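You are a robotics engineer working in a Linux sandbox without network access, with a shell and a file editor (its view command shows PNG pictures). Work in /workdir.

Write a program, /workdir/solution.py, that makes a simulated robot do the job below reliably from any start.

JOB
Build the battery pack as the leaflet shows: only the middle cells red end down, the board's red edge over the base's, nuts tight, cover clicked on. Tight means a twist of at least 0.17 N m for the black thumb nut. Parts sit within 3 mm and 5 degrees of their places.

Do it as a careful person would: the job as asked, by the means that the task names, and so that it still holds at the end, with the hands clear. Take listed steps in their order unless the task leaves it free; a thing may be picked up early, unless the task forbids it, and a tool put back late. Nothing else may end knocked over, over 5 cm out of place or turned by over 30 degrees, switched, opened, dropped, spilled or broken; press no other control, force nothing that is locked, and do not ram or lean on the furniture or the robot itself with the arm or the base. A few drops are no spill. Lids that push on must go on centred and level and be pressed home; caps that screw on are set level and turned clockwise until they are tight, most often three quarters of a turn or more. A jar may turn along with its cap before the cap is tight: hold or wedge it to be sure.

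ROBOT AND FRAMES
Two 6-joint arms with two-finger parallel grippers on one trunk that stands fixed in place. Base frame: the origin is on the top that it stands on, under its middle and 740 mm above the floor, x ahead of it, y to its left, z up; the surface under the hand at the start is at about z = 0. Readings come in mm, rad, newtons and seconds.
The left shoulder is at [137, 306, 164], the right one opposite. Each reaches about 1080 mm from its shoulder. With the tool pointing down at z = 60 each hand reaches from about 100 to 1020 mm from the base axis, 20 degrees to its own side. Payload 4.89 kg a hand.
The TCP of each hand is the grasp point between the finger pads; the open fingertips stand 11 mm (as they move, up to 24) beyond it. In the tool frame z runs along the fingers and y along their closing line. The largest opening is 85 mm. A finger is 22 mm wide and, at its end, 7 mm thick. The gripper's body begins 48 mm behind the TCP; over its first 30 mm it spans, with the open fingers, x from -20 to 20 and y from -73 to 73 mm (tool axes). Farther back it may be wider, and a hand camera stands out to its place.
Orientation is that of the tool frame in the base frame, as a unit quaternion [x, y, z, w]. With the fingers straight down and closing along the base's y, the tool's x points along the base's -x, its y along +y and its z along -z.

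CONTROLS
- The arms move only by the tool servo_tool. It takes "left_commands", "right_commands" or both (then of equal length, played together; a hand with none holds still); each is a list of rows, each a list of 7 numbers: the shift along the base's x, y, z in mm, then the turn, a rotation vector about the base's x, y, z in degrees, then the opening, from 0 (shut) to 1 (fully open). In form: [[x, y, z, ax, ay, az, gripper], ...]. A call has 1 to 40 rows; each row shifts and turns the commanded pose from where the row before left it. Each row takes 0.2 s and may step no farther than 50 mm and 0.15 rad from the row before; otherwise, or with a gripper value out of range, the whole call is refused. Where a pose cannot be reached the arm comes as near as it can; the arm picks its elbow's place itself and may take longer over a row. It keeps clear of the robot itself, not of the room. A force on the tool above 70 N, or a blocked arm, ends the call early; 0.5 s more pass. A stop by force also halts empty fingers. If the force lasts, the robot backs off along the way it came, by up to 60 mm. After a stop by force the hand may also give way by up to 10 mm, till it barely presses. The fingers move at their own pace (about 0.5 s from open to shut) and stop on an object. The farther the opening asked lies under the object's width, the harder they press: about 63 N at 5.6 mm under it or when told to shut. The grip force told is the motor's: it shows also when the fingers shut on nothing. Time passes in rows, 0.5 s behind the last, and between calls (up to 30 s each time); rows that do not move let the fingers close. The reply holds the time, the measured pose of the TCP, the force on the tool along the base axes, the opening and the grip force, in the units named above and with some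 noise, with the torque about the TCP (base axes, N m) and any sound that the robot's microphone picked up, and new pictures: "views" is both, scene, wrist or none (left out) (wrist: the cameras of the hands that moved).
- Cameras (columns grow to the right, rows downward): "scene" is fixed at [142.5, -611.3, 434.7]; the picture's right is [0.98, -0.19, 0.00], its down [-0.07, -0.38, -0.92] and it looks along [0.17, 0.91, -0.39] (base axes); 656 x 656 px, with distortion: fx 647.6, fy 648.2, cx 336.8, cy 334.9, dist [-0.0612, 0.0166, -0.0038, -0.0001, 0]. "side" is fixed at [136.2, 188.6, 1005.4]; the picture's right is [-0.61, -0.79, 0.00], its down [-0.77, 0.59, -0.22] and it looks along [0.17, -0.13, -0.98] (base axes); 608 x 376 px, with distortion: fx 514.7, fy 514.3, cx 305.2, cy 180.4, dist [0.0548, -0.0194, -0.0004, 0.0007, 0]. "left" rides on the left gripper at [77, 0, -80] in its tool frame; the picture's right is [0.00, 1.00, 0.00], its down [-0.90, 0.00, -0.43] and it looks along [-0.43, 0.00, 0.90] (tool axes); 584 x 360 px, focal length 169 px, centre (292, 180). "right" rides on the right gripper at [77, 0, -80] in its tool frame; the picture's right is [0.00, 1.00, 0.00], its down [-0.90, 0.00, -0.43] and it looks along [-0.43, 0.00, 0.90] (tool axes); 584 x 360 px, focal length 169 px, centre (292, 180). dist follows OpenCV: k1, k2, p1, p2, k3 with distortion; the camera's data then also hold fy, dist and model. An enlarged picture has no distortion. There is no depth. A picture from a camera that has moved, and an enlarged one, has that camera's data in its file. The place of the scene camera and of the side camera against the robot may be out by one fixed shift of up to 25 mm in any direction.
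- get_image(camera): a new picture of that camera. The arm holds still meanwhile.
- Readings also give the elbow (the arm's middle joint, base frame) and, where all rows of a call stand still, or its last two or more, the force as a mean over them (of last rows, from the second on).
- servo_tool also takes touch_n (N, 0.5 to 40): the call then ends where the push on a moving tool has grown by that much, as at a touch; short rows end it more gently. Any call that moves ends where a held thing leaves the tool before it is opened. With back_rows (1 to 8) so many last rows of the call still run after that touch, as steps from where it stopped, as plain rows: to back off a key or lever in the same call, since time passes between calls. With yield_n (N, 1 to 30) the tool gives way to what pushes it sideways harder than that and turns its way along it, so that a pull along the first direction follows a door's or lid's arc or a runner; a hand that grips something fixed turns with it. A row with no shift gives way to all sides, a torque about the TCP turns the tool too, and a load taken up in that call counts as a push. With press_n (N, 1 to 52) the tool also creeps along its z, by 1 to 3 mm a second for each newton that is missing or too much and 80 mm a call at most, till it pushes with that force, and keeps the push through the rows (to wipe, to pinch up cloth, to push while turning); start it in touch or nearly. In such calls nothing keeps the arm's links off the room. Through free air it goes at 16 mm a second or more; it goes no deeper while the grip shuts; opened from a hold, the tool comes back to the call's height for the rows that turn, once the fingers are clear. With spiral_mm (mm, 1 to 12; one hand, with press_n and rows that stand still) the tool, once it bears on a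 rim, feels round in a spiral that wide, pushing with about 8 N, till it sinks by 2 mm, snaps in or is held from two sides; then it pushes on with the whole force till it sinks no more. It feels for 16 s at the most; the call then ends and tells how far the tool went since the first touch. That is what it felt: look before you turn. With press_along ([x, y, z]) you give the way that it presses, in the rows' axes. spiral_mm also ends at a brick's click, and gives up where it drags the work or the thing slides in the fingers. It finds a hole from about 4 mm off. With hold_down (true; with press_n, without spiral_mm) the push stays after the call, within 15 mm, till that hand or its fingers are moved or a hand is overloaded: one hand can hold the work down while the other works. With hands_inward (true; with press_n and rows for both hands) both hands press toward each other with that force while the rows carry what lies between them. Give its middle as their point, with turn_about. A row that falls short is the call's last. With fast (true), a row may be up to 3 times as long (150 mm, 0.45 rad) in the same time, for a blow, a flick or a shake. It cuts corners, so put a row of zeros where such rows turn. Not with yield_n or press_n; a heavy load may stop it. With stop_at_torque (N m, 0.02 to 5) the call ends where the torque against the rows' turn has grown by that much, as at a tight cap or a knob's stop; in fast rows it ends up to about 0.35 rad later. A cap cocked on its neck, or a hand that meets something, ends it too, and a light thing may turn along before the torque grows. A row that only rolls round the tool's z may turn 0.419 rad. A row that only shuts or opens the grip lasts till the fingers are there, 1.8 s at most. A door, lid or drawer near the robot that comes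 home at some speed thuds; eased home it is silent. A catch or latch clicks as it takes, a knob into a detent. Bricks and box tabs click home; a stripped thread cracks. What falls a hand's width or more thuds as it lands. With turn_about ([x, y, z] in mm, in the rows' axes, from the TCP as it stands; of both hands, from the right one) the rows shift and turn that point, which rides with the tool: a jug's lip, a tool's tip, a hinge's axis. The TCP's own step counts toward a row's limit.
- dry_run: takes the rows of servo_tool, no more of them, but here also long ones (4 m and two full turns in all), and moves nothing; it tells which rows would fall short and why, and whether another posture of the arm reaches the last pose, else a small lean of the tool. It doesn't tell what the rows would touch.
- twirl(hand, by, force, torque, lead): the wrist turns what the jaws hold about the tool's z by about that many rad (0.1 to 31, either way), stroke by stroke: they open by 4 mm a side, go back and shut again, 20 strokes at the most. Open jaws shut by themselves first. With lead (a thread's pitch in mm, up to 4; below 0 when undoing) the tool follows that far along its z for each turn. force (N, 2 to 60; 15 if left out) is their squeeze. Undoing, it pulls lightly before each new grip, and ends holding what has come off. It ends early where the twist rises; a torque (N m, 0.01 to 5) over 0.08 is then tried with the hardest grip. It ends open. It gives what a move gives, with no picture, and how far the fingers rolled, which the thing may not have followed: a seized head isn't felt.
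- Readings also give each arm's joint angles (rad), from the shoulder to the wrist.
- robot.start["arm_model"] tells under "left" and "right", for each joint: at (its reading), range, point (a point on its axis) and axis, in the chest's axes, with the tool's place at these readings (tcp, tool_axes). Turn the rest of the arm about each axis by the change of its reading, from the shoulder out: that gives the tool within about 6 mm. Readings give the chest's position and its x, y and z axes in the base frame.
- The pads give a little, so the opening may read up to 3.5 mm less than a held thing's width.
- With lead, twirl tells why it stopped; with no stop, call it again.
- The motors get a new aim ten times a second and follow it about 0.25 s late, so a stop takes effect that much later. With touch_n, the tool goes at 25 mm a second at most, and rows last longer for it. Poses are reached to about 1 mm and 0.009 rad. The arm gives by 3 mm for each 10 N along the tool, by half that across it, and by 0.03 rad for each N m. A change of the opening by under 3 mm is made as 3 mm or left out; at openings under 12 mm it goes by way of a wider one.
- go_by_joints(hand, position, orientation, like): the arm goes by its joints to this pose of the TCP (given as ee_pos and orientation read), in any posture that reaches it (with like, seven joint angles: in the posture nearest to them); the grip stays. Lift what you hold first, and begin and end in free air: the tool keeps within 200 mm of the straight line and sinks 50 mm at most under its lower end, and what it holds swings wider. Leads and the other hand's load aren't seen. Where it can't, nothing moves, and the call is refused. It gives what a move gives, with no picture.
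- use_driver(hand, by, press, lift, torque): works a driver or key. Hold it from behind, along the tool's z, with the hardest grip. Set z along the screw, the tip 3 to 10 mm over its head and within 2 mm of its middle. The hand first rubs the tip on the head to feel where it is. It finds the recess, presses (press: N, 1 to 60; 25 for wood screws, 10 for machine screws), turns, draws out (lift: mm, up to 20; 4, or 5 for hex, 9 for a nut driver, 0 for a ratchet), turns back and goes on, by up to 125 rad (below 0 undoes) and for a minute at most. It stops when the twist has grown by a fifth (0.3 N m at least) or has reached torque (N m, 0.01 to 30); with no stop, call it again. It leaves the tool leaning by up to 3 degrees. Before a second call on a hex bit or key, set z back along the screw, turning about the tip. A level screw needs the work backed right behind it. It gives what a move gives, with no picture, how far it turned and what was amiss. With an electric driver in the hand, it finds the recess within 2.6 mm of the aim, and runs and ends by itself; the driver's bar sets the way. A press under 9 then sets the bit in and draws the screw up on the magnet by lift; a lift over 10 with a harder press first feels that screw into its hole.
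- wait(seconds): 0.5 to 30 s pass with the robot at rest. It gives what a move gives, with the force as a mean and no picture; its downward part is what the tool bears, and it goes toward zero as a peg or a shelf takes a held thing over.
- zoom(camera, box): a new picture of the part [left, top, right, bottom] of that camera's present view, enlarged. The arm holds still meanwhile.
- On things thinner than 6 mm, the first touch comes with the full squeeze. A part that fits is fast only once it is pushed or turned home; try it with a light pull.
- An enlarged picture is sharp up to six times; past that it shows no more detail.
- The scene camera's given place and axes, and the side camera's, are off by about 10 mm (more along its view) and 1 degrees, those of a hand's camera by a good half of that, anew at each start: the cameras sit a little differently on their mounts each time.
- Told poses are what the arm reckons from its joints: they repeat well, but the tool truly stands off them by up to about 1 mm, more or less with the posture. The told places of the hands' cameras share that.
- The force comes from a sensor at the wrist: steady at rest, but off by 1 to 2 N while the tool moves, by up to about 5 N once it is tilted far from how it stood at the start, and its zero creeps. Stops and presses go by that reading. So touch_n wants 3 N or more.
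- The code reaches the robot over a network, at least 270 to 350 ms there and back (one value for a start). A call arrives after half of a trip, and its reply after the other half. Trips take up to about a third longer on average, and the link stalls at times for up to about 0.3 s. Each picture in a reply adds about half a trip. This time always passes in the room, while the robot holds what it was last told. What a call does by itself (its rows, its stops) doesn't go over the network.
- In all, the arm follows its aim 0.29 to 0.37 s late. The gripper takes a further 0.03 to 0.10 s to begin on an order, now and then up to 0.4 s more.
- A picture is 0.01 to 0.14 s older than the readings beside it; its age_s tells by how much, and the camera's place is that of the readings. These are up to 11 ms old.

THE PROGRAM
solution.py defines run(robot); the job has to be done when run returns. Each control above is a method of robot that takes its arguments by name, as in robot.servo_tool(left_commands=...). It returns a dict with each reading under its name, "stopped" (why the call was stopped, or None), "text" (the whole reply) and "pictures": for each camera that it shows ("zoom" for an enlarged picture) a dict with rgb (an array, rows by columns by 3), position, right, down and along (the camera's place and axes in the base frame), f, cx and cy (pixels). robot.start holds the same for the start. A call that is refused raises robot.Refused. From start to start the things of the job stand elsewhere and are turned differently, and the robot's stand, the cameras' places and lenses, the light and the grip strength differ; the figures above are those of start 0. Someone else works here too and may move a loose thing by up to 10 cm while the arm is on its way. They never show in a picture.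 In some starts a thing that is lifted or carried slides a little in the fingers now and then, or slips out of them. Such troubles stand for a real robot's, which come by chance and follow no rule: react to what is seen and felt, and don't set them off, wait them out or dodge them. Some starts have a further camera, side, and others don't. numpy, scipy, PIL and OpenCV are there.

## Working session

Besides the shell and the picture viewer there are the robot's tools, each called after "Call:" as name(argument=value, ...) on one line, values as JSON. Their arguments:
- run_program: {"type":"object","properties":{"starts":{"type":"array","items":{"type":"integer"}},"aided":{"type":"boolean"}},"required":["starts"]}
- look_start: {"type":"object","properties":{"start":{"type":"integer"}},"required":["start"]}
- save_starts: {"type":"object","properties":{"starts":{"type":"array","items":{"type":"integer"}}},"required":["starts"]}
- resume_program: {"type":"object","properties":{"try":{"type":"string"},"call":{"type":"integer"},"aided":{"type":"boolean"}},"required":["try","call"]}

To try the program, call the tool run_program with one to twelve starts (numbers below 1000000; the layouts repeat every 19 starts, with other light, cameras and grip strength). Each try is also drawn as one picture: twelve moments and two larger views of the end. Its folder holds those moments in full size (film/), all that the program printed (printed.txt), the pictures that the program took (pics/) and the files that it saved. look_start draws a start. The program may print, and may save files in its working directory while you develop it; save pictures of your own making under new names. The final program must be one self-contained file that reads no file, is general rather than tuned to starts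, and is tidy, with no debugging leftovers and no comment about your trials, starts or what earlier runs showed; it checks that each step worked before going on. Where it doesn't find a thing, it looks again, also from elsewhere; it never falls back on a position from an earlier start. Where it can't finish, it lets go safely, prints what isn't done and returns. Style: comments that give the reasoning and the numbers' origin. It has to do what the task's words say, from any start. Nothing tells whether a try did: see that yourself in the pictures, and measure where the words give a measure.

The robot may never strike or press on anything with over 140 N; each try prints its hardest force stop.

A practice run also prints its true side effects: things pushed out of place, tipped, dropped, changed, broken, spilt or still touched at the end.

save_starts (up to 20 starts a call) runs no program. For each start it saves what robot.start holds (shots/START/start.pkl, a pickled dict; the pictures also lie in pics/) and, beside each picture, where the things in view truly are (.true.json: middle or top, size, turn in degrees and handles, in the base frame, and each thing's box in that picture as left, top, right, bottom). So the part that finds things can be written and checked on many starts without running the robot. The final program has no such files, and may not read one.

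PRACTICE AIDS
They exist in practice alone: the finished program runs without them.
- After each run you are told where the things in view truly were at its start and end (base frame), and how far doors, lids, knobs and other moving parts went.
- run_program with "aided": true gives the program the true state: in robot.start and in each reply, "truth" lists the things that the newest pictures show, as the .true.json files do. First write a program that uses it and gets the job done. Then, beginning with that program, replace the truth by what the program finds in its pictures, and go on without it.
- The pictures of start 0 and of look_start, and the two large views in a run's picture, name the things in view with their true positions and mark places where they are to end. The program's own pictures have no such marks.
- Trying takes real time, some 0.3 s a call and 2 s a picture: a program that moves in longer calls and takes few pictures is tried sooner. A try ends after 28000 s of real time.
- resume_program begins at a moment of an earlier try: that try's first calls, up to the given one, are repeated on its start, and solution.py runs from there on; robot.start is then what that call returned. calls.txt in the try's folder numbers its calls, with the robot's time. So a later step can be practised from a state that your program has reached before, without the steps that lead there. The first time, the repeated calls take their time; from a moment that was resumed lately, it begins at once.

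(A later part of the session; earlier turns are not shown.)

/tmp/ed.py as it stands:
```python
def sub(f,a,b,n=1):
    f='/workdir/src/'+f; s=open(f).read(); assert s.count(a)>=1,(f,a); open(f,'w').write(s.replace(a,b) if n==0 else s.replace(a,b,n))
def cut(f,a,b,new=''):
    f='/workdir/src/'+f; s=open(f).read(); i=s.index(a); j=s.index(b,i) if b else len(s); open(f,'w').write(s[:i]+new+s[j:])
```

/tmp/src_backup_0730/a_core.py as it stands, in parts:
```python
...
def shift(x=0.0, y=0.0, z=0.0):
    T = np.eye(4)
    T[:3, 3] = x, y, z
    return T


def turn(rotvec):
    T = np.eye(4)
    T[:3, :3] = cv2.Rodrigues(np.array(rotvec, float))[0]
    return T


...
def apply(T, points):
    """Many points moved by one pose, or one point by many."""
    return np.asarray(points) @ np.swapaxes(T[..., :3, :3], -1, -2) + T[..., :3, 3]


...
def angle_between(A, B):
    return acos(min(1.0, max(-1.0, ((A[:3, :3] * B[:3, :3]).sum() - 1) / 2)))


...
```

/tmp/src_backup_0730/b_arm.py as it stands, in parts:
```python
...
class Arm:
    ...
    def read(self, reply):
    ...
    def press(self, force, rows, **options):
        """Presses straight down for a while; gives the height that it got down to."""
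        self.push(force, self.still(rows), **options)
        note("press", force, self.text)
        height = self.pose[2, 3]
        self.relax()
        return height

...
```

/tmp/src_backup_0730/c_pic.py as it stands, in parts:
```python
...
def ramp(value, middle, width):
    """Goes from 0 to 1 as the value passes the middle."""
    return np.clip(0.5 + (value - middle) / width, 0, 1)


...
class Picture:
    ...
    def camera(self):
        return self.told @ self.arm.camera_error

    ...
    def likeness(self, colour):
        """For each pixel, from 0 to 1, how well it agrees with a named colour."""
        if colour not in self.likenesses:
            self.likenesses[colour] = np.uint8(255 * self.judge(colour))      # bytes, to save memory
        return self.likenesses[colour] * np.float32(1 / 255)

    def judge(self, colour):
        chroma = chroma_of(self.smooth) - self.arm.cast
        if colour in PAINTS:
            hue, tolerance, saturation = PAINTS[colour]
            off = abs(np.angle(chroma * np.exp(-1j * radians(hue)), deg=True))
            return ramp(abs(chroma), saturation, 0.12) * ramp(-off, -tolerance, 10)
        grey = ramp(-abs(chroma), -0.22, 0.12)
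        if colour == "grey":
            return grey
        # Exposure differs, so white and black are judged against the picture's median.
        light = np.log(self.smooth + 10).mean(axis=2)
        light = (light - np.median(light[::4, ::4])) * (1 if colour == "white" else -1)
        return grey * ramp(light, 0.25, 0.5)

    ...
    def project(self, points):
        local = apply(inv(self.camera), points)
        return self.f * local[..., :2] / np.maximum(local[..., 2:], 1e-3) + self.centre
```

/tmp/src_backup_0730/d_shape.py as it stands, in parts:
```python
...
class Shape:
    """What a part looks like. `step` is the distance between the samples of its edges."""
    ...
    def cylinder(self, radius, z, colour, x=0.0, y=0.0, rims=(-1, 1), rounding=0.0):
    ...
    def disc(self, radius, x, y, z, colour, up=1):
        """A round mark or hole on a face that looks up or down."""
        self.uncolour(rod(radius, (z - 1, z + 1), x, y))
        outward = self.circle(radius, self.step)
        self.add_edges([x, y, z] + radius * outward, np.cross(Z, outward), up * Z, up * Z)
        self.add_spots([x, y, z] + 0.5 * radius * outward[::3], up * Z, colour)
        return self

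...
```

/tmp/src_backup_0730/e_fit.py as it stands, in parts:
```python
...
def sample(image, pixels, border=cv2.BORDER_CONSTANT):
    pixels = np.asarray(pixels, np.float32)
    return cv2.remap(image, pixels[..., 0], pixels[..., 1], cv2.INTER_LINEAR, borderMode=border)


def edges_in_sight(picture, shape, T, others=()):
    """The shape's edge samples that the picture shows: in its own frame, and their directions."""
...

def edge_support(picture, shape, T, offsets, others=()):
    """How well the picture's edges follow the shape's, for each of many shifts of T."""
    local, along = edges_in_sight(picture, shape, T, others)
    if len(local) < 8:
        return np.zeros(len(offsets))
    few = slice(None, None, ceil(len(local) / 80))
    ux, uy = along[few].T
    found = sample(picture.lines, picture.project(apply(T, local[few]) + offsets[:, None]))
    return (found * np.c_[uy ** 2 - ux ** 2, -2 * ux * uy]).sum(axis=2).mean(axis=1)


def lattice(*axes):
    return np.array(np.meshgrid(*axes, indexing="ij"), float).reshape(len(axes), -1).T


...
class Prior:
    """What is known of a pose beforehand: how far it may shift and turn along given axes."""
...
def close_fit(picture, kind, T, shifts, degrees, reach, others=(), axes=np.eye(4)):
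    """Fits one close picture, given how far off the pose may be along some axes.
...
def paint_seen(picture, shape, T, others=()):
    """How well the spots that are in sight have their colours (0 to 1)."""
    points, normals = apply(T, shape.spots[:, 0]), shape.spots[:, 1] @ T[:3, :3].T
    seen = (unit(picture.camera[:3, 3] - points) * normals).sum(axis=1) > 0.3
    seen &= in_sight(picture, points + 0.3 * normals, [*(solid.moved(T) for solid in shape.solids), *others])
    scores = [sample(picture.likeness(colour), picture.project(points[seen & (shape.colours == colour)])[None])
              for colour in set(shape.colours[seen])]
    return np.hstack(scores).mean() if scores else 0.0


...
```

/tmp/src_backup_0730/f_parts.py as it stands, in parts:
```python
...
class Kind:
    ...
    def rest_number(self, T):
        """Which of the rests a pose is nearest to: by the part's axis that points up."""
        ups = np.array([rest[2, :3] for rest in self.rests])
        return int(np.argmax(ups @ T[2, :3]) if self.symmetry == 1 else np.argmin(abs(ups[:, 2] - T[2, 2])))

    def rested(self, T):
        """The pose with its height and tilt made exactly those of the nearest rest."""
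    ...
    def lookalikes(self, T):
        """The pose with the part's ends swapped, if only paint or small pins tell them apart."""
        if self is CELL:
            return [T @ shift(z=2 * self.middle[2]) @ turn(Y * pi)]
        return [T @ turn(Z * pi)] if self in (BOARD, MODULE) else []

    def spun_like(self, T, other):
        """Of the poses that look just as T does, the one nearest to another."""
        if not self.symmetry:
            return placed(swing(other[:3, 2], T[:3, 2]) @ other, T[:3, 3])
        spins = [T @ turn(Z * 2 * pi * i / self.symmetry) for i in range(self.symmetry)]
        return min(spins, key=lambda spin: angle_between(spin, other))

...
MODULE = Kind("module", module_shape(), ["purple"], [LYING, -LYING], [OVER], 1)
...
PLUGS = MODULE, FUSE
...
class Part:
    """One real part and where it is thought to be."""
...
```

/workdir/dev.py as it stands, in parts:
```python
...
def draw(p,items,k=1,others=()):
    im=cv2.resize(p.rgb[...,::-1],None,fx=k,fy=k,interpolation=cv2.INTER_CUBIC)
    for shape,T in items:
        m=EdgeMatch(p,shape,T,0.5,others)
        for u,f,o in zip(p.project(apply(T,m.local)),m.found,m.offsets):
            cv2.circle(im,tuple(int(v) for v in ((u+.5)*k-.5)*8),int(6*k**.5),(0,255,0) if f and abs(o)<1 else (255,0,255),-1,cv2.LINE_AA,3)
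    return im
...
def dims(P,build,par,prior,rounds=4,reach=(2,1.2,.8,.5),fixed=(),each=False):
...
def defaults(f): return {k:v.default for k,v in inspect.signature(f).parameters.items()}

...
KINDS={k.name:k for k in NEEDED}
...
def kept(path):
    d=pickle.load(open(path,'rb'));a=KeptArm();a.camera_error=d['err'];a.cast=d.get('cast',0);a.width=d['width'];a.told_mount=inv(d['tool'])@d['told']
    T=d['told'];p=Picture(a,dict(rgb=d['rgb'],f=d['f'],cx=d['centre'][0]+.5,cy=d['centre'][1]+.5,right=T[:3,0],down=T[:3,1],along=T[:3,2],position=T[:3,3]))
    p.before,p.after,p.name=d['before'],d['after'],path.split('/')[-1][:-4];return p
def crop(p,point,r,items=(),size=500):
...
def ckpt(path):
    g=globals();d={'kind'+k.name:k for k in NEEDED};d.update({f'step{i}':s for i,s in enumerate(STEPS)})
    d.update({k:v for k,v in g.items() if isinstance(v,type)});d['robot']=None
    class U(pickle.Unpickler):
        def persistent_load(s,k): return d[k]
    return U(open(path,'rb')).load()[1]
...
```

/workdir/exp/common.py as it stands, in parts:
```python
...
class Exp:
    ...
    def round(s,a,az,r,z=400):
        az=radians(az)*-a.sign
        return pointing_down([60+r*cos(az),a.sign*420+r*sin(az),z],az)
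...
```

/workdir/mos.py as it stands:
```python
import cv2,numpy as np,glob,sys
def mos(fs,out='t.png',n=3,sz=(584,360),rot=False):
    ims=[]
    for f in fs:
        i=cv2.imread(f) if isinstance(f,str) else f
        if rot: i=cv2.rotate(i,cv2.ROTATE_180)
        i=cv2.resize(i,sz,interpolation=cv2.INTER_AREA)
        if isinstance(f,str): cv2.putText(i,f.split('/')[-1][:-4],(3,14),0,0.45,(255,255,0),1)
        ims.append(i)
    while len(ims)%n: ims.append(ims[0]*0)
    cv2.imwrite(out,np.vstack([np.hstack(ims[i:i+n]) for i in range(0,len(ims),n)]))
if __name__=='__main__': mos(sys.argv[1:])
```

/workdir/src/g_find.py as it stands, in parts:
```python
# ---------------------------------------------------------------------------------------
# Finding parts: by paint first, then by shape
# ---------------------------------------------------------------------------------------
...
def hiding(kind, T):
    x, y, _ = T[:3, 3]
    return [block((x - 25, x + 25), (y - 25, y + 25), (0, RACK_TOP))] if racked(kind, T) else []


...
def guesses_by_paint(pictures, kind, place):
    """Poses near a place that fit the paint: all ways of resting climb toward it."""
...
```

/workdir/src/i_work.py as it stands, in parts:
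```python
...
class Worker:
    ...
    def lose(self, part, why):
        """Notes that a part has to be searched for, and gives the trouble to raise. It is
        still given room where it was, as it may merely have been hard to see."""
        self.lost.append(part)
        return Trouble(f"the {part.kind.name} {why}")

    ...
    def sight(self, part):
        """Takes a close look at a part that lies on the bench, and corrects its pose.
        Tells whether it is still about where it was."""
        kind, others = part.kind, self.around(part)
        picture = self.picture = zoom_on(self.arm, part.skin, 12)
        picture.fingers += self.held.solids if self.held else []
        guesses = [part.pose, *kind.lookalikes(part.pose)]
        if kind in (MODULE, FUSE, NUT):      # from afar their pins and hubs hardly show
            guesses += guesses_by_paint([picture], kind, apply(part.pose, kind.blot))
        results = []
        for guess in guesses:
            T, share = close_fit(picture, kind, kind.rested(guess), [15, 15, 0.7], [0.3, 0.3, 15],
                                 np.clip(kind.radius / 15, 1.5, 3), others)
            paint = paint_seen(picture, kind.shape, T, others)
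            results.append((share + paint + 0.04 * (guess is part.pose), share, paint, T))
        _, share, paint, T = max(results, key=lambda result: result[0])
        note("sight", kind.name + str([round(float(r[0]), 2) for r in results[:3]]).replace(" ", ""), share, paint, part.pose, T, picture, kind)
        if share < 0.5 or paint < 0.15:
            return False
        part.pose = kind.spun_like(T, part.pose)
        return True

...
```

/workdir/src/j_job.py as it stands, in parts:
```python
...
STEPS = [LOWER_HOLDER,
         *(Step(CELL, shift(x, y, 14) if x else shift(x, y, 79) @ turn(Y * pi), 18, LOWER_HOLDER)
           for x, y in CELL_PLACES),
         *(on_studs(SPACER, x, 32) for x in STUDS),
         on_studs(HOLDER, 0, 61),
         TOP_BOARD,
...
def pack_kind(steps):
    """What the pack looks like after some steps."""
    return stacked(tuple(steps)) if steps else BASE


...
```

View /workdir/t.png

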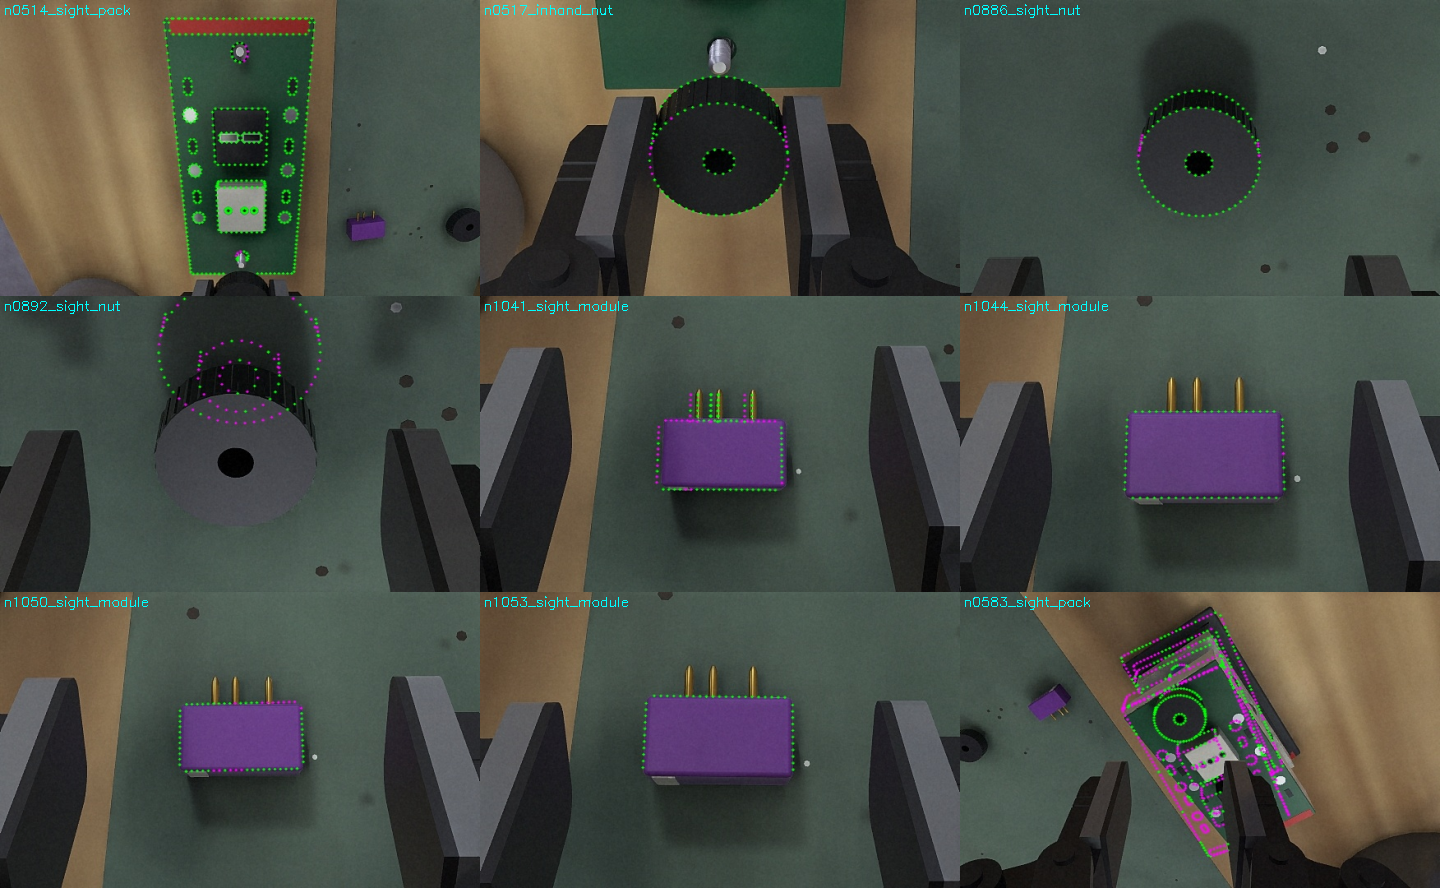

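```bash
cd /workdir && export OMP_NUM_THREADS=1
sed -n 60,194p src/d_shape.py; cat > /tmp/a.py <<'EOF'
exec(open('dev.py').read())
ims=[]
for f in sorted(glob.glob('runs/039_start*/n*inhand_nut.pkl')+glob.glob('runs/039_start*/n*inhand_spacer.pkl')):
    p=kept(f); T=p.after; c=np.r_[T[:2,3],89]
    ims.append(crop(p,c,9,size=300))
cv2.imwrite('t.png',np.vstack([np.hstack(ims[:4]),np.hstack(ims[4:8])]))
EOF
python - < /tmp/a.py
```

```text
def rod(radius, z, x=0.0, y=0.0):
    return Solid(shift(x, y, np.mean(z)), [radius, radius, abs(z[1] - z[0]) / 2], True)


class Shape:
    """What a part looks like. `step` is the distance between the samples of its edges."""

    def __init__(self, step=3.0, is_round=False):
        self.step, self.is_round, self.solids = step, is_round, []
        # An edge sample: point, tangent and the normals of the two faces that meet there.
        self.edges, self.roundings = np.zeros((0, 4, 3)), np.zeros(0)
        # A sample of a cylinder's side: point on the axis and the axis.
        self.sides, self.radii = np.zeros((0, 2, 3)), np.zeros(0)
        # A spot: point and normal.
        self.spots, self.colours = np.zeros((0, 2, 3)), np.zeros(0, "U8")

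    def add_edges(self, points, tangents, first, second, rounding=0.0):
        rows = np.stack(np.broadcast_arrays(points, tangents, first, second), axis=1)
        self.edges = np.r_[self.edges, rows]
        self.roundings = np.r_[self.roundings, np.full(len(rows), rounding)]

    def add_spots(self, points, normals, colour):
        if colour:
            rows = np.stack(np.broadcast_arrays(points, normals), axis=1)
            self.spots = np.r_[self.spots, rows]
            self.colours = np.r_[self.colours, [colour] * len(rows)]

    def uncolour(self, solid, margin=0.7):
        """Drops the spots that something new covers."""
        keep = solid.distance(self.spots[:, 0]) > margin
        self.spots, self.colours = self.spots[keep], self.colours[keep]

    def add_face_spots(self, middle, half, normal, colour):
        inner = np.maximum(half - 0.5, 0)
        lines = [spread(-h, h, 2 * self.step) for h in inner]
        self.add_spots(middle + np.array(np.meshgrid(*lines)).reshape(3, -1).T, normal, colour)

    def line(self, a, b, facing):
        a, b = np.array([a, b], float)
        self.add_edges(a + spread(0, 1, self.step / norm(b - a))[:, None] * (b - a), unit(b - a), facing, facing)

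    def box(self, x, y, z, colour, rounding=0.0, slack=0.15):
        solid = block(x, y, z, slack + 0.35 * rounding)
        middle, half, axes = solid.T[:3, 3], solid.half, np.eye(3)
        self.uncolour(solid)
        self.solids.append(solid)
        for i, j, k in ((0, 1, 2), (1, 2, 0), (2, 0, 1)):
            along = spread(rounding - half[i], half[i] - rounding, self.step)[:, None] * axes[i]
            for first, second in itertools.product((axes[j], -axes[j]), (axes[k], -axes[k])):
                corner = middle + (first + second) * (half - rounding)
                self.add_edges(corner + along, axes[i], first, second, rounding)
            for normal in (axes[i], -axes[i]):
                self.add_face_spots(middle + normal * half, (half - rounding) * (1 - axes[i]), normal, colour)
        return self

    def circle(self, radius, step):
        angles = spread(0, 2 * pi, min(step / radius, 0.6))
        return np.c_[np.cos(angles), np.sin(angles), 0 * angles]

    def cylinder(self, radius, z, colour, x=0.0, y=0.0, rims=(-1, 1), rounding=0.0):
        solid = rod(radius, z, x, y)
        solid.slack += 0.35 * rounding
        self.uncolour(solid)
        self.solids.append(solid)
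        outward = self.circle(radius, self.step)
        for end in rims:
            middle = np.array([x, y, z[end > 0]])
            rim = middle + radius * outward - rounding * (outward + end * Z)
            self.add_edges(rim, np.cross(Z, outward), outward, end * Z, rounding)
            self.add_spots(middle + 0.75 * radius * outward[::2], end * Z, colour)
        axis = np.array([[[x, y, height], Z] for height in spread(*z, self.step)])
        self.sides = np.r_[self.sides, axis]
        self.radii = np.r_[self.radii, np.full(len(axis), radius)]
        for height in spread(*z, 3 * self.step):
            self.add_spots([x, y, height] + radius * outward[::2], outward[::2], colour)
        return self

    def disc(self, radius, x, y, z, colour, up=1):
        """A round mark or hole on a face that looks up or down."""
        self.uncolour(rod(radius, (z - 1, z + 1), x, y))
        outward = self.circle(radius, self.step)
        self.add_edges([x, y, z] + radius * outward, np.cross(Z, outward), up * Z, up * Z)
        self.add_spots([x, y, z] + 0.5 * radius * outward[::3], up * Z, colour)
        return self

    def patch(self, x, y, z, normal, colour):
        """A rectangular mark on a face; its range along the normal has no length."""
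        solid = block(x, y, z)
        middle, half = solid.T[:3, 3], solid.half
        self.uncolour(solid)
        flat = [axis for axis in np.eye(3) if axis @ normal == 0]
        for along, across in (flat, flat[::-1]):
            steps = spread(-half @ along, half @ along, self.step)[:, None] * along
            for side in (-1, 1):
                self.add_edges(middle + side * across * half + steps, along, normal, normal)
        self.add_face_spots(middle, half, normal, colour)
        return self

    def add(self, other, T):
        """Takes in another shape at the pose T."""
        def moved(rows):
            rows = rows @ T[:3, :3].T
            rows[:, 0] += T[:3, 3]
            return rows
        self.solids += [solid.moved(T) for solid in other.solids]
        self.edges = np.r_[self.edges, moved(other.edges)]
        self.sides = np.r_[self.sides, moved(other.sides)]
        self.spots = np.r_[self.spots, moved(other.spots)]
        self.roundings = np.r_[self.roundings, other.roundings]
        self.radii = np.r_[self.radii, other.radii]
        self.colours = np.r_[self.colours, other.colours]
        return self

    def outline(self, eye):
        """Points and tangents of the edges that face an eye given in the shape's frame."""
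        points, tangents, first, second = self.edges.transpose(1, 0, 2)
        view = unit(eye - points)
        a, b = (first * view).sum(axis=1), (second * view).sum(axis=1)
        crease = np.minimum(a, b) > 0
        # A rounded edge shows only as a silhouette, where the view grazes the rounding.
        shows = (np.maximum(a, b) > 0.15) & ~(crease & (self.roundings > 0) & (np.minimum(a, b) > 0.1))
        grazed = unit(first * abs(b)[:, None] + second * abs(a)[:, None])
        points = points + self.roundings[:, None] * grazed
        centres, axes = self.sides.transpose(1, 0, 2)
        toward = eye - centres - axes * ((eye - centres) * axes).sum(axis=1, keepdims=True)
        near = self.radii / np.maximum(norm(toward, axis=1), 1e-6)
        outside = near < 0.6
        ahead = unit(toward) * (self.radii * near)[:, None]
        aside = np.cross(axes, unit(toward)) * (self.radii * np.sqrt(abs(1 - near ** 2)))[:, None]
        return (np.r_[points[shows], (centres + ahead + aside)[outside], (centres + ahead - aside)[outside]],
                np.r_[tangents[shows], axes[outside], axes[outside]])
```

View /workdir/t.png

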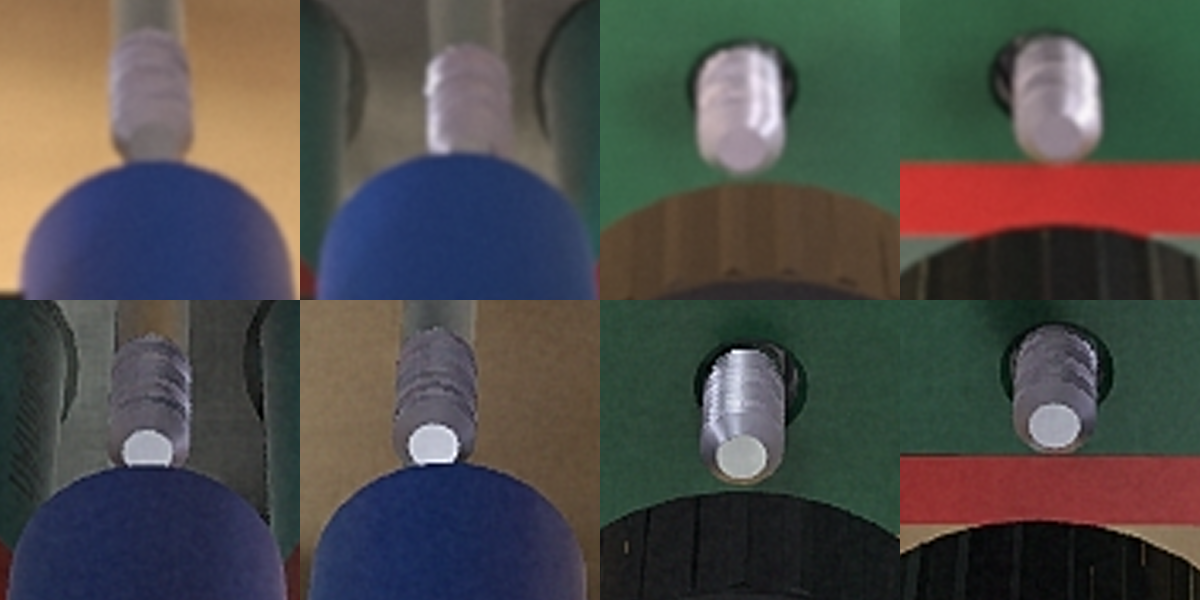

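```bash
cd /workdir && export OMP_NUM_THREADS=1 && cat > /tmp/a.py <<'EOF'
exec(open('dev.py').read())
def stud(r=2.5,c=1.8,t=1.5):
    return Shape(0.6,is_round=True).cylinder(r,(-6,-c),None,rims=(1,)).disc(t,0,0,0,None)
ims=[]
for f in sorted(glob.glob('runs/039_start*/n*inhand_nut.pkl')):
    p=kept(f); T=p.after; c=np.r_[T[:2,3],89]
    offs=lattice(np.arange(-3,3,.2),np.arange(-3,3,.2),[0])
    c=c+offs[edge_support(p,stud(),shift(*c),offs).argmax()]
    par,S=dims([p],stud,defaults(stud),Prior(shift(*c),[1,1,.01],[.01]*3),reach=(.6,.4,.3))
    ims.append(crop(p,c,6,[(stud(**par),S)],size=300))
cv2.imwrite('t.png',np.hstack(ims[:4]))
EOF
python - < /tmp/a.py; grep -h -B3 -A2 "in hand nut" runs/039_start*/notes.txt | grep -E "sight pack|settled|in hand" | cut -c1-110
```

```text
{'r': 2.6, 'c': 2.08, 't': 1.48} T [173.26  71.86  89.  ] [-0. -0.  0.] score 0.90
{'r': 2.64, 'c': 1.9, 't': 1.53} T [265.86  81.81  89.  ] [-0. -0. -0.] score 0.88
{'r': 2.51, 'c': 1.11, 't': 1.48} T [145.56 103.93  89.  ] [-0. -0. -0.] score 0.85
{'r': 2.52, 'c': 1.1, 't': 1.48} T [164.37 193.81  89.  ] [-0. -0.  0.] score 0.92
528 820s w729 sight pack[1.41] 0.61 0.76 at [219.9  77.3   0.4] d [-0.24  0.08  0.04] r [-0.02  0.26  0.06]
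531 824s w732 in hand nut0.92 0.92 0.66 at [173.2  72.4 108.2] d [0.27 0.01 0.13] r [-0.01  0.75  0.  ]
535 830s w737 settled nut 0.00 0.00 at [172.9  71.8 124.9] d [-0.21 -0.07 -0.43] r [ 0.05 -0.33  0.1 ]
614 992s w1149 sight pack[1.63] 0.94 0.65 at [219.1  76.7   0.3] d [-0.06 -0.72  0.08] r [-0.36 -0.33 -0.12]
617 995s w1152 in hand nut0.85 0.85 1.00 at [266.7  81.5 113. ] d [ 0.19 -0.14  0.24] r [ 0.04  0.16 -0.11]
623 1004s w1158 settled nut 0.00 0.00 at [264.7  81.4 124.8] d [-0.49  0.06 -0.04] r [ 0.15 -0.17  0.07]
514 800s w693 sight pack[1.88] 0.97 0.87 at [150.1 151.9   0.3] d [0.02 1.63 0.09] r [0.92 0.13 0.02]
517 803s w696 in hand nut0.88 0.88 0.98 at [146.1 104.3 107.7] d [-0.4   0.31 -0.15] r [ 0.11 -0.3   0.  ]
520 809s w699 settled nut 0.00 0.00 at [145.9 105.2 123.9] d [ 0.11  0.19 -0.23] r [ 0.22 -0.11  0.11]
926 1526s w1545 sight pack[1.62] 0.84 0.74 at [152.3 149.1   0.3] d [-0.33  0.39  0.08] r [0.05 0.12 0.06]
929 1530s w1548 in hand nut0.86 0.86 0.87 at [165.  195.4 110.8] d [-0.26 -0.11 -0.12] r [-0.05  0.19 -0.11]
936 1541s w1555 settled nut 0.00 0.00 at [164.5 193.5 125.2] d [ 0.17 -0.32 -0.36] r [-0.08 -0.09  0.  ]
```

View /workdir/t.png

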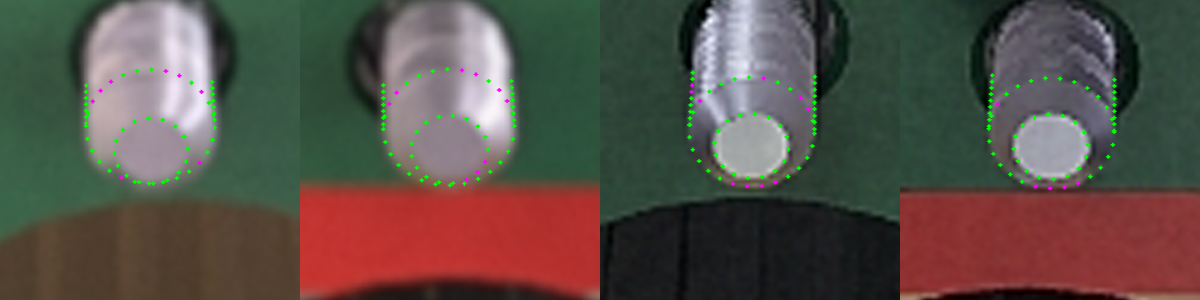

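```bash
cd /workdir && export OMP_NUM_THREADS=1 && cat > /tmp/a.py <<'EOF'
exec(open('/tmp/ed.py').read())
cut('e_fit.py','def edge_support','def lattice','''def edge_support(picture, shape, T, offsets, others=(), lines=None):
    """How well the picture's edges follow the shape's, for each of many shifts of T."""
    local, along = edges_in_sight(picture, shape, T, others)
    if len(local) < 8:
        return np.zeros(len(offsets))
    few = slice(None, None, ceil(len(local) / (80 if lines is None else 200)))
    ux, uy = along[few].T
    found = sample(picture.lines if lines is None else lines, picture.project(apply(T, local[few]) + offsets[:, None]))
    return (found * np.c_[uy ** 2 - ux ** 2, -2 * ux * uy]).sum(axis=2).mean(axis=1)


def scanned(picture, kind, T, others=()):
    """The pose on the bench round T that the picture's edges support best. A fit by itself
    finds edges only within a millimetre or two."""
    middle, step = apply(T, kind.middle), 0.2 + kind.radius / 50
    offsets = step * lattice(range(-13, 14), range(-13, 14), [0])
    lines = cv2.GaussianBlur(picture.lines, (0, 0), 0.4 * step * picture.f / norm(middle - picture.camera[:3, 3]))
    angles = np.linspace(-0.5, 0.5, 29) if kind.symmetry or abs(T[2, 2]) < 0.5 else [0]
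    spun = [shift(*middle) @ turn(Z * angle) @ shift(*-middle) @ T for angle in angles]
    support = np.array([edge_support(picture, kind.shape, S, offsets, others, lines) for S in spun])
    angle, offset = np.unravel_index(support.argmax(), support.shape)
    return shift(*offsets[offset]) @ spun[angle]


''')
sub('e_fit.py','''    scores = [sample(picture.likeness(colour), picture.project(points[seen & (shape.colours == colour)])[None])
              for colour in set(shape.colours[seen])]''','''    # From near, a part may itself set the level against which black and white are judged.
    loosely = {"black": "not light", "white": "not dark"}
    scores = [sample(picture.likeness(loosely.get(colour, colour)), picture.project(points[seen & (shape.colours == colour)])[None])
              for colour in set(shape.colours[seen])]''')
sub('c_pic.py','''        light = (light - np.median(light[::4, ::4])) * (1 if colour == "white" else -1)
        return grey * ramp(light, 0.25, 0.5)''','''        light = (light - np.median(light[::4, ::4])) * (1 if colour in ("white", "not dark") else -1)
        return grey * ramp(light, 0.25 if colour in ("white", "black") else -0.35, 0.5)''')
cut('i_work.py','''        guesses = [part.pose, *kind.lookalikes(part.pose)]''','''        note("sight"''','''        share, paint, T = recognise(picture, kind, part.pose, others)
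''')
sub('i_work.py','''kind.name + str([round(float(r[0]), 2) for r in results[:3]]).replace(" ", "")''','kind.name')
sub('g_find.py','''# ---------------------------------------------------------------------------------------
# Everything else''','''def recognise(picture, kind, pose, others):
    """Finds a part near its supposed pose in one close picture. Gives the shares of its
    edges and of its paint that are seen, and its pose."""
    def judged(guess, favour):
        T, share = close_fit(picture, kind, guess, [15, 15, 0.7], [0.3, 0.3, 15], np.clip(kind.radius / 15, 1.5, 3), others)
        paint = paint_seen(picture, kind.shape, T, others)
        return share + paint + favour, share, paint, T

    def fallen(T):
        return kind.rest_number(T) >= kind.usual
    guesses, results = [pose, *kind.lookalikes(pose)], []
    if kind in PLUGS:      # from afar their pins hardly show
        guesses += guesses_by_paint([picture], kind, apply(pose, kind.blot))
    for number, guess in enumerate(guesses):
        # Whether a part has fallen over is hard to tell from one side alone.
        favour = 0.04 * (number == 0) - 0.25 * (fallen(guess) != fallen(pose))
        results.append(judged(kind.rested(guess), favour))
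        if number < 2 and max(result[0] for result in results) < 1.95 and results[-1][1] < 0.9:
            results.append(judged(scanned(picture, kind, kind.rested(guess), others), favour))
    return max(results, key=lambda result: result[0])[1:]


# ---------------------------------------------------------------------------------------
# Everything else''')
EOF
python - < /tmp/a.py
cat > /tmp/rs.py <<'EOF'
import os,time,re
exec(open('dev.py').read())
def note(*a): pass
for run in os.environ['R'].split():
    lines=open(f'runs/{run}/notes.txt').read().split('\n'); done=0
    for l in lines:
        w=l.split()
        if len(w)>2 and w[1]=='CHECKPOINT' and w[2]!='stock': done=int(w[2][1:]); b=ckpt(f'runs/{run}/{w[2]}.ckpt'); extra=0
        if len(w)>3 and w[3] in('down','plug'): extra=1
        if len(w)>5 and w[3]=='sight':
            name=w[4].split('[')[0]; old=float(w[5])
            if old>float(os.environ.get('MAX',1)) or name not in os.environ.get('K',name): continue
            p=kept(f'runs/{run}/n{int(w[0]):04d}_sight_{name}.pkl'); K=KINDS.get(name) or pack_kind(STEPS[:done+extra])
            part=Part(K,p.before); oth=[s for o in b.bench.parts if 25<norm(o.middle-part.middle)<200 and (o is not b.pack or name not in('pack','base')) for s in o.solids]+hiding(K,p.before)
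            t=time.time(); s,pa,T=recognise(p,K,p.before,oth); T=K.spun_like(T,p.before)
            print(w[0],name,'old',w[5],w[6],'new %.2f %.2f'%(s,pa),(T[:3,3]-p.before[:3,3]).round(1),round(np.degrees(angle_between(T,p.before)),1),'t%.1f'%(time.time()-t))
EOF
R="039_start1 039_start2" K="pack module" MAX=0.6 python - < /tmp/rs.py;R="039_start2" K="nut module" python - < /tmp/rs.py
```

```text
354 pack old 0.60 0.68 new 0.60 0.85 [ 0.4 -0.4 -0.2] 0.2 t1.2
371 pack old 0.60 0.62 new 0.48 0.79 [-0.3 -0.   0.2] 0.3 t1.2
685 pack old 0.39 0.58 new 0.89 0.73 [-0.   3.5 -0.1] 3.3 t1.7
688 pack old 0.36 0.51 new 0.92 0.65 [-0.2  2.5 -0.1] 3.2 t1.7
691 pack old 0.30 0.60 new 0.77 0.85 [ 0.   2.8 -0.2] 3.1 t2.1
694 pack old 0.31 0.48 new 0.72 0.65 [-0.4  2.9 -0.2] 3.3 t1.8
695 pack old 0.26 0.36 new 0.73 0.65 [-0.4  2.8 -0.2] 3.3 t2.0
734 pack old 0.25 0.38 new 0.80 0.84 [ 2.1 16.6 -0.4] 19.6 t1.9
737 pack old 0.36 0.31 new 0.85 0.75 [ 3.1 17.  -0.2] 19.6 t1.6
740 pack old 0.23 0.33 new 0.72 0.84 [ 2.6 16.4 -0.3] 19.5 t1.9
743 pack old 0.22 0.21 new 0.73 0.61 [ 2.3 16.9 -0.2] 19.7 t1.8
744 pack old 0.19 0.18 new 0.71 0.61 [ 2.3 16.9 -0.2] 19.7 t1.9
893 pack old 0.34 0.49 new 0.70 0.90 [4.2 9.5 0.2] 13.1 t1.9
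896 pack old 0.39 0.44 new 0.85 0.83 [4.3 8.3 0.2] 13.3 t1.8
899 pack old 0.30 0.37 new 0.74 0.80 [4.  9.5 0.1] 13.1 t2.0
902 pack old 0.26 0.28 new 0.76 0.62 [3.6 8.8 0.2] 13.3 t1.8
903 pack old 0.22 0.26 new 0.75 0.62 [3.6 8.8 0.2] 13.4 t1.7
944 pack old 0.27 0.29 new 0.30 0.64 [19.8 18.1 -0.1] 29.9 t1.8
947 pack old 0.27 0.27 new 0.27 0.45 [14.  22.4 -0.4] 27.2 t1.7
950 pack old 0.20 0.20 new 0.32 0.54 [18.5 18.7  0.1] 28.8 t1.9
953 pack old 0.19 0.16 new 0.25 0.41 [30.9 24.7 -0. ] 28.1 t1.8
954 pack old 0.17 0.04 new 0.24 0.42 [30.9 24.7  0.2] 28.1 t1.7
994 pack old 0.22 0.22 new 0.25 0.60 [24.6  3.9 -0.2] 26.5 t1.9
997 pack old 0.28 0.27 new 0.35 0.56 [23.9  4.1 -0.1] 27.9 t1.7
1000 pack old 0.20 0.24 new 0.29 0.54 [24.   4.5  0. ] 27.7 t1.7
1003 pack old 0.21 0.21 new 0.32 0.42 [24.6  3.7 -0. ] 28.3 t1.7
1004 pack old 0.18 0.13 new 0.32 0.43 [25.   3.7 -0.2] 27.8 t1.7
1048 pack old 0.31 0.69 new 0.82 0.83 [ 1.7 -0.3 -0.1] 4.6 t1.9
1051 pack old 0.34 0.73 new 0.78 0.93 [ 2.6 -0.4 -0.2] 4.5 t2.0
1054 pack old 0.44 0.70 new 0.71 0.80 [ 2.9 -0.5 -0. ] 4.4 t2.0
1057 pack old 0.38 0.60 new 0.81 0.79 [ 2.  -1.  -0.2] 4.5 t1.7
1058 pack old 0.29 0.54 new 0.81 0.79 [ 2.  -1.  -0.1] 4.5 t1.8
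583 pack old 0.33 0.49 new 0.84 0.69 [-14.   -1.9  -0.1] 9.4 t1.9
586 pack old 0.28 0.64 new 0.77 0.96 [-14.6  -1.6  -0.1] 9.5 t1.8
589 pack old 0.31 0.41 new 0.86 0.54 [-14.1  -2.3   0.1] 9.3 t1.8
592 pack old 0.28 0.52 new 0.92 0.73 [-13.4  -2.5   0. ] 9.6 t1.8
593 pack old 0.24 0.44 new 0.92 0.73 [-13.4  -2.5   0. ] 9.5 t1.8
650 pack old 0.31 0.50 new 0.87 0.85 [11.4  1.   0.1] 13.1 t1.8
653 pack old 0.30 0.55 new 0.74 0.97 [10.4  1.2  0.2] 13.1 t2.1
656 pack old 0.33 0.38 new 0.87 0.58 [10.6  0.8 -0. ] 13.1 t2.0
659 pack old 0.28 0.48 new 0.95 0.80 [11.5  0.8  0.2] 13.1 t1.9
660 pack old 0.22 0.40 new 0.94 0.80 [11.6  0.8  0.2] 13.1 t1.8
823 pack old 0.34 0.64 new 0.80 0.89 [ 5.  -1.3  0.1] 6.4 t2.0
826 pack old 0.35 0.72 new 0.75 0.98 [ 4.  -1.1  0.1] 6.4 t2.1
829 pack old 0.35 0.47 new 0.84 0.61 [ 4.3 -1.7 -0.1] 6.4 t2.0
832 pack old 0.35 0.65 new 0.92 0.87 [ 5.2 -1.4 -0. ] 6.4 t1.8
833 pack old 0.24 0.61 new 0.92 0.88 [ 5.2 -1.4  0. ] 6.4 t1.8
502 nut old 0.93 1.00 new 0.93 1.00 [-0.6  1.2 -0. ] 0.2 t0.1
506 nut old 0.96 1.00 new 0.96 1.00 [-0.3 -0.3 -0. ] 0.1 t0.1
886 nut old 0.89 0.69 new 0.92 1.00 [-0.1  0.6 -0. ] 0.2 t0.2
892 nut old 0.54 0.90 new 0.97 0.99 [ 0.4 -0.  -0.1] 0.0 t0.0
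915 nut old 0.92 1.00 new 0.92 1.00 [ 0.3 -0.7 -0. ] 0.2 t0.1
918 nut old 0.94 0.90 new 0.94 1.00 [-0.1  0.1 -0. ] 0.1 t0.1
1041 module old 0.73 1.00 new 0.73 1.00 [0.2 0.1 0. ] 0.7 t2.2
1044 module old 1.00 1.00 new 0.88 1.00 [ 0.8  0.4 -0. ] 0.4 t2.0
1050 module old 0.89 1.00 new 0.89 1.00 [ 0.1  0.1 -0. ] 1.1 t1.9
1053 module old 1.00 1.00 new 1.00 1.00 [-0.  0.  0.] 1.0 t1.2
```

```bash
cd /workdir && export OMP_NUM_THREADS=1 && cat > /tmp/a.py <<'EOF'
exec(open('dev.py').read())
ims=[]
p=kept('runs/039_start2/n1041_sight_module.pkl');K=MODULE
S=scanned(p,K,p.before);print(S[:3,3]-p.before[:3,3]);T,s=close_fit(p,K,S,[15,15,.7],[.3,.3,15],1.5);print(s,T[:3,3]-p.before[:3,3])
ims+=[draw(p,[(K.shape,S)]),draw(p,[(K.shape,T)])]
for n,d in((354,6),(371,6)):
    p=kept(f'runs/039_start1/n{n:04d}_sight_pack.pkl');K=pack_kind(STEPS[:d]);ims.append(draw(p,[(K.shape,p.after)]))
cv2.imwrite('t.png',np.vstack([np.hstack(ims[:2]),np.hstack(ims[2:])]))
EOF
python - < /tmp/a.py; grep -h "sight pack" runs/039_start1/notes.txt | head -24 | awk '{printf "%s:%s ",$1,$6}'
```

```text
[1.25 0.57 0.  ]
0.7016129032258065 [ 2.66  0.8  -0.  ]
180:0.80 197:0.71 214:0.75 239:0.70 252:0.68 271:0.70 289:0.70 306:0.63 324:0.66 341:0.63 354:0.60 371:0.60 387:0.64 404:0.64 423:0.64 440:0.61 452:0.62 469:0.61 482:0.70 499:0.67 509:0.83 528:0.61 597:0.69 614:0.94 
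```

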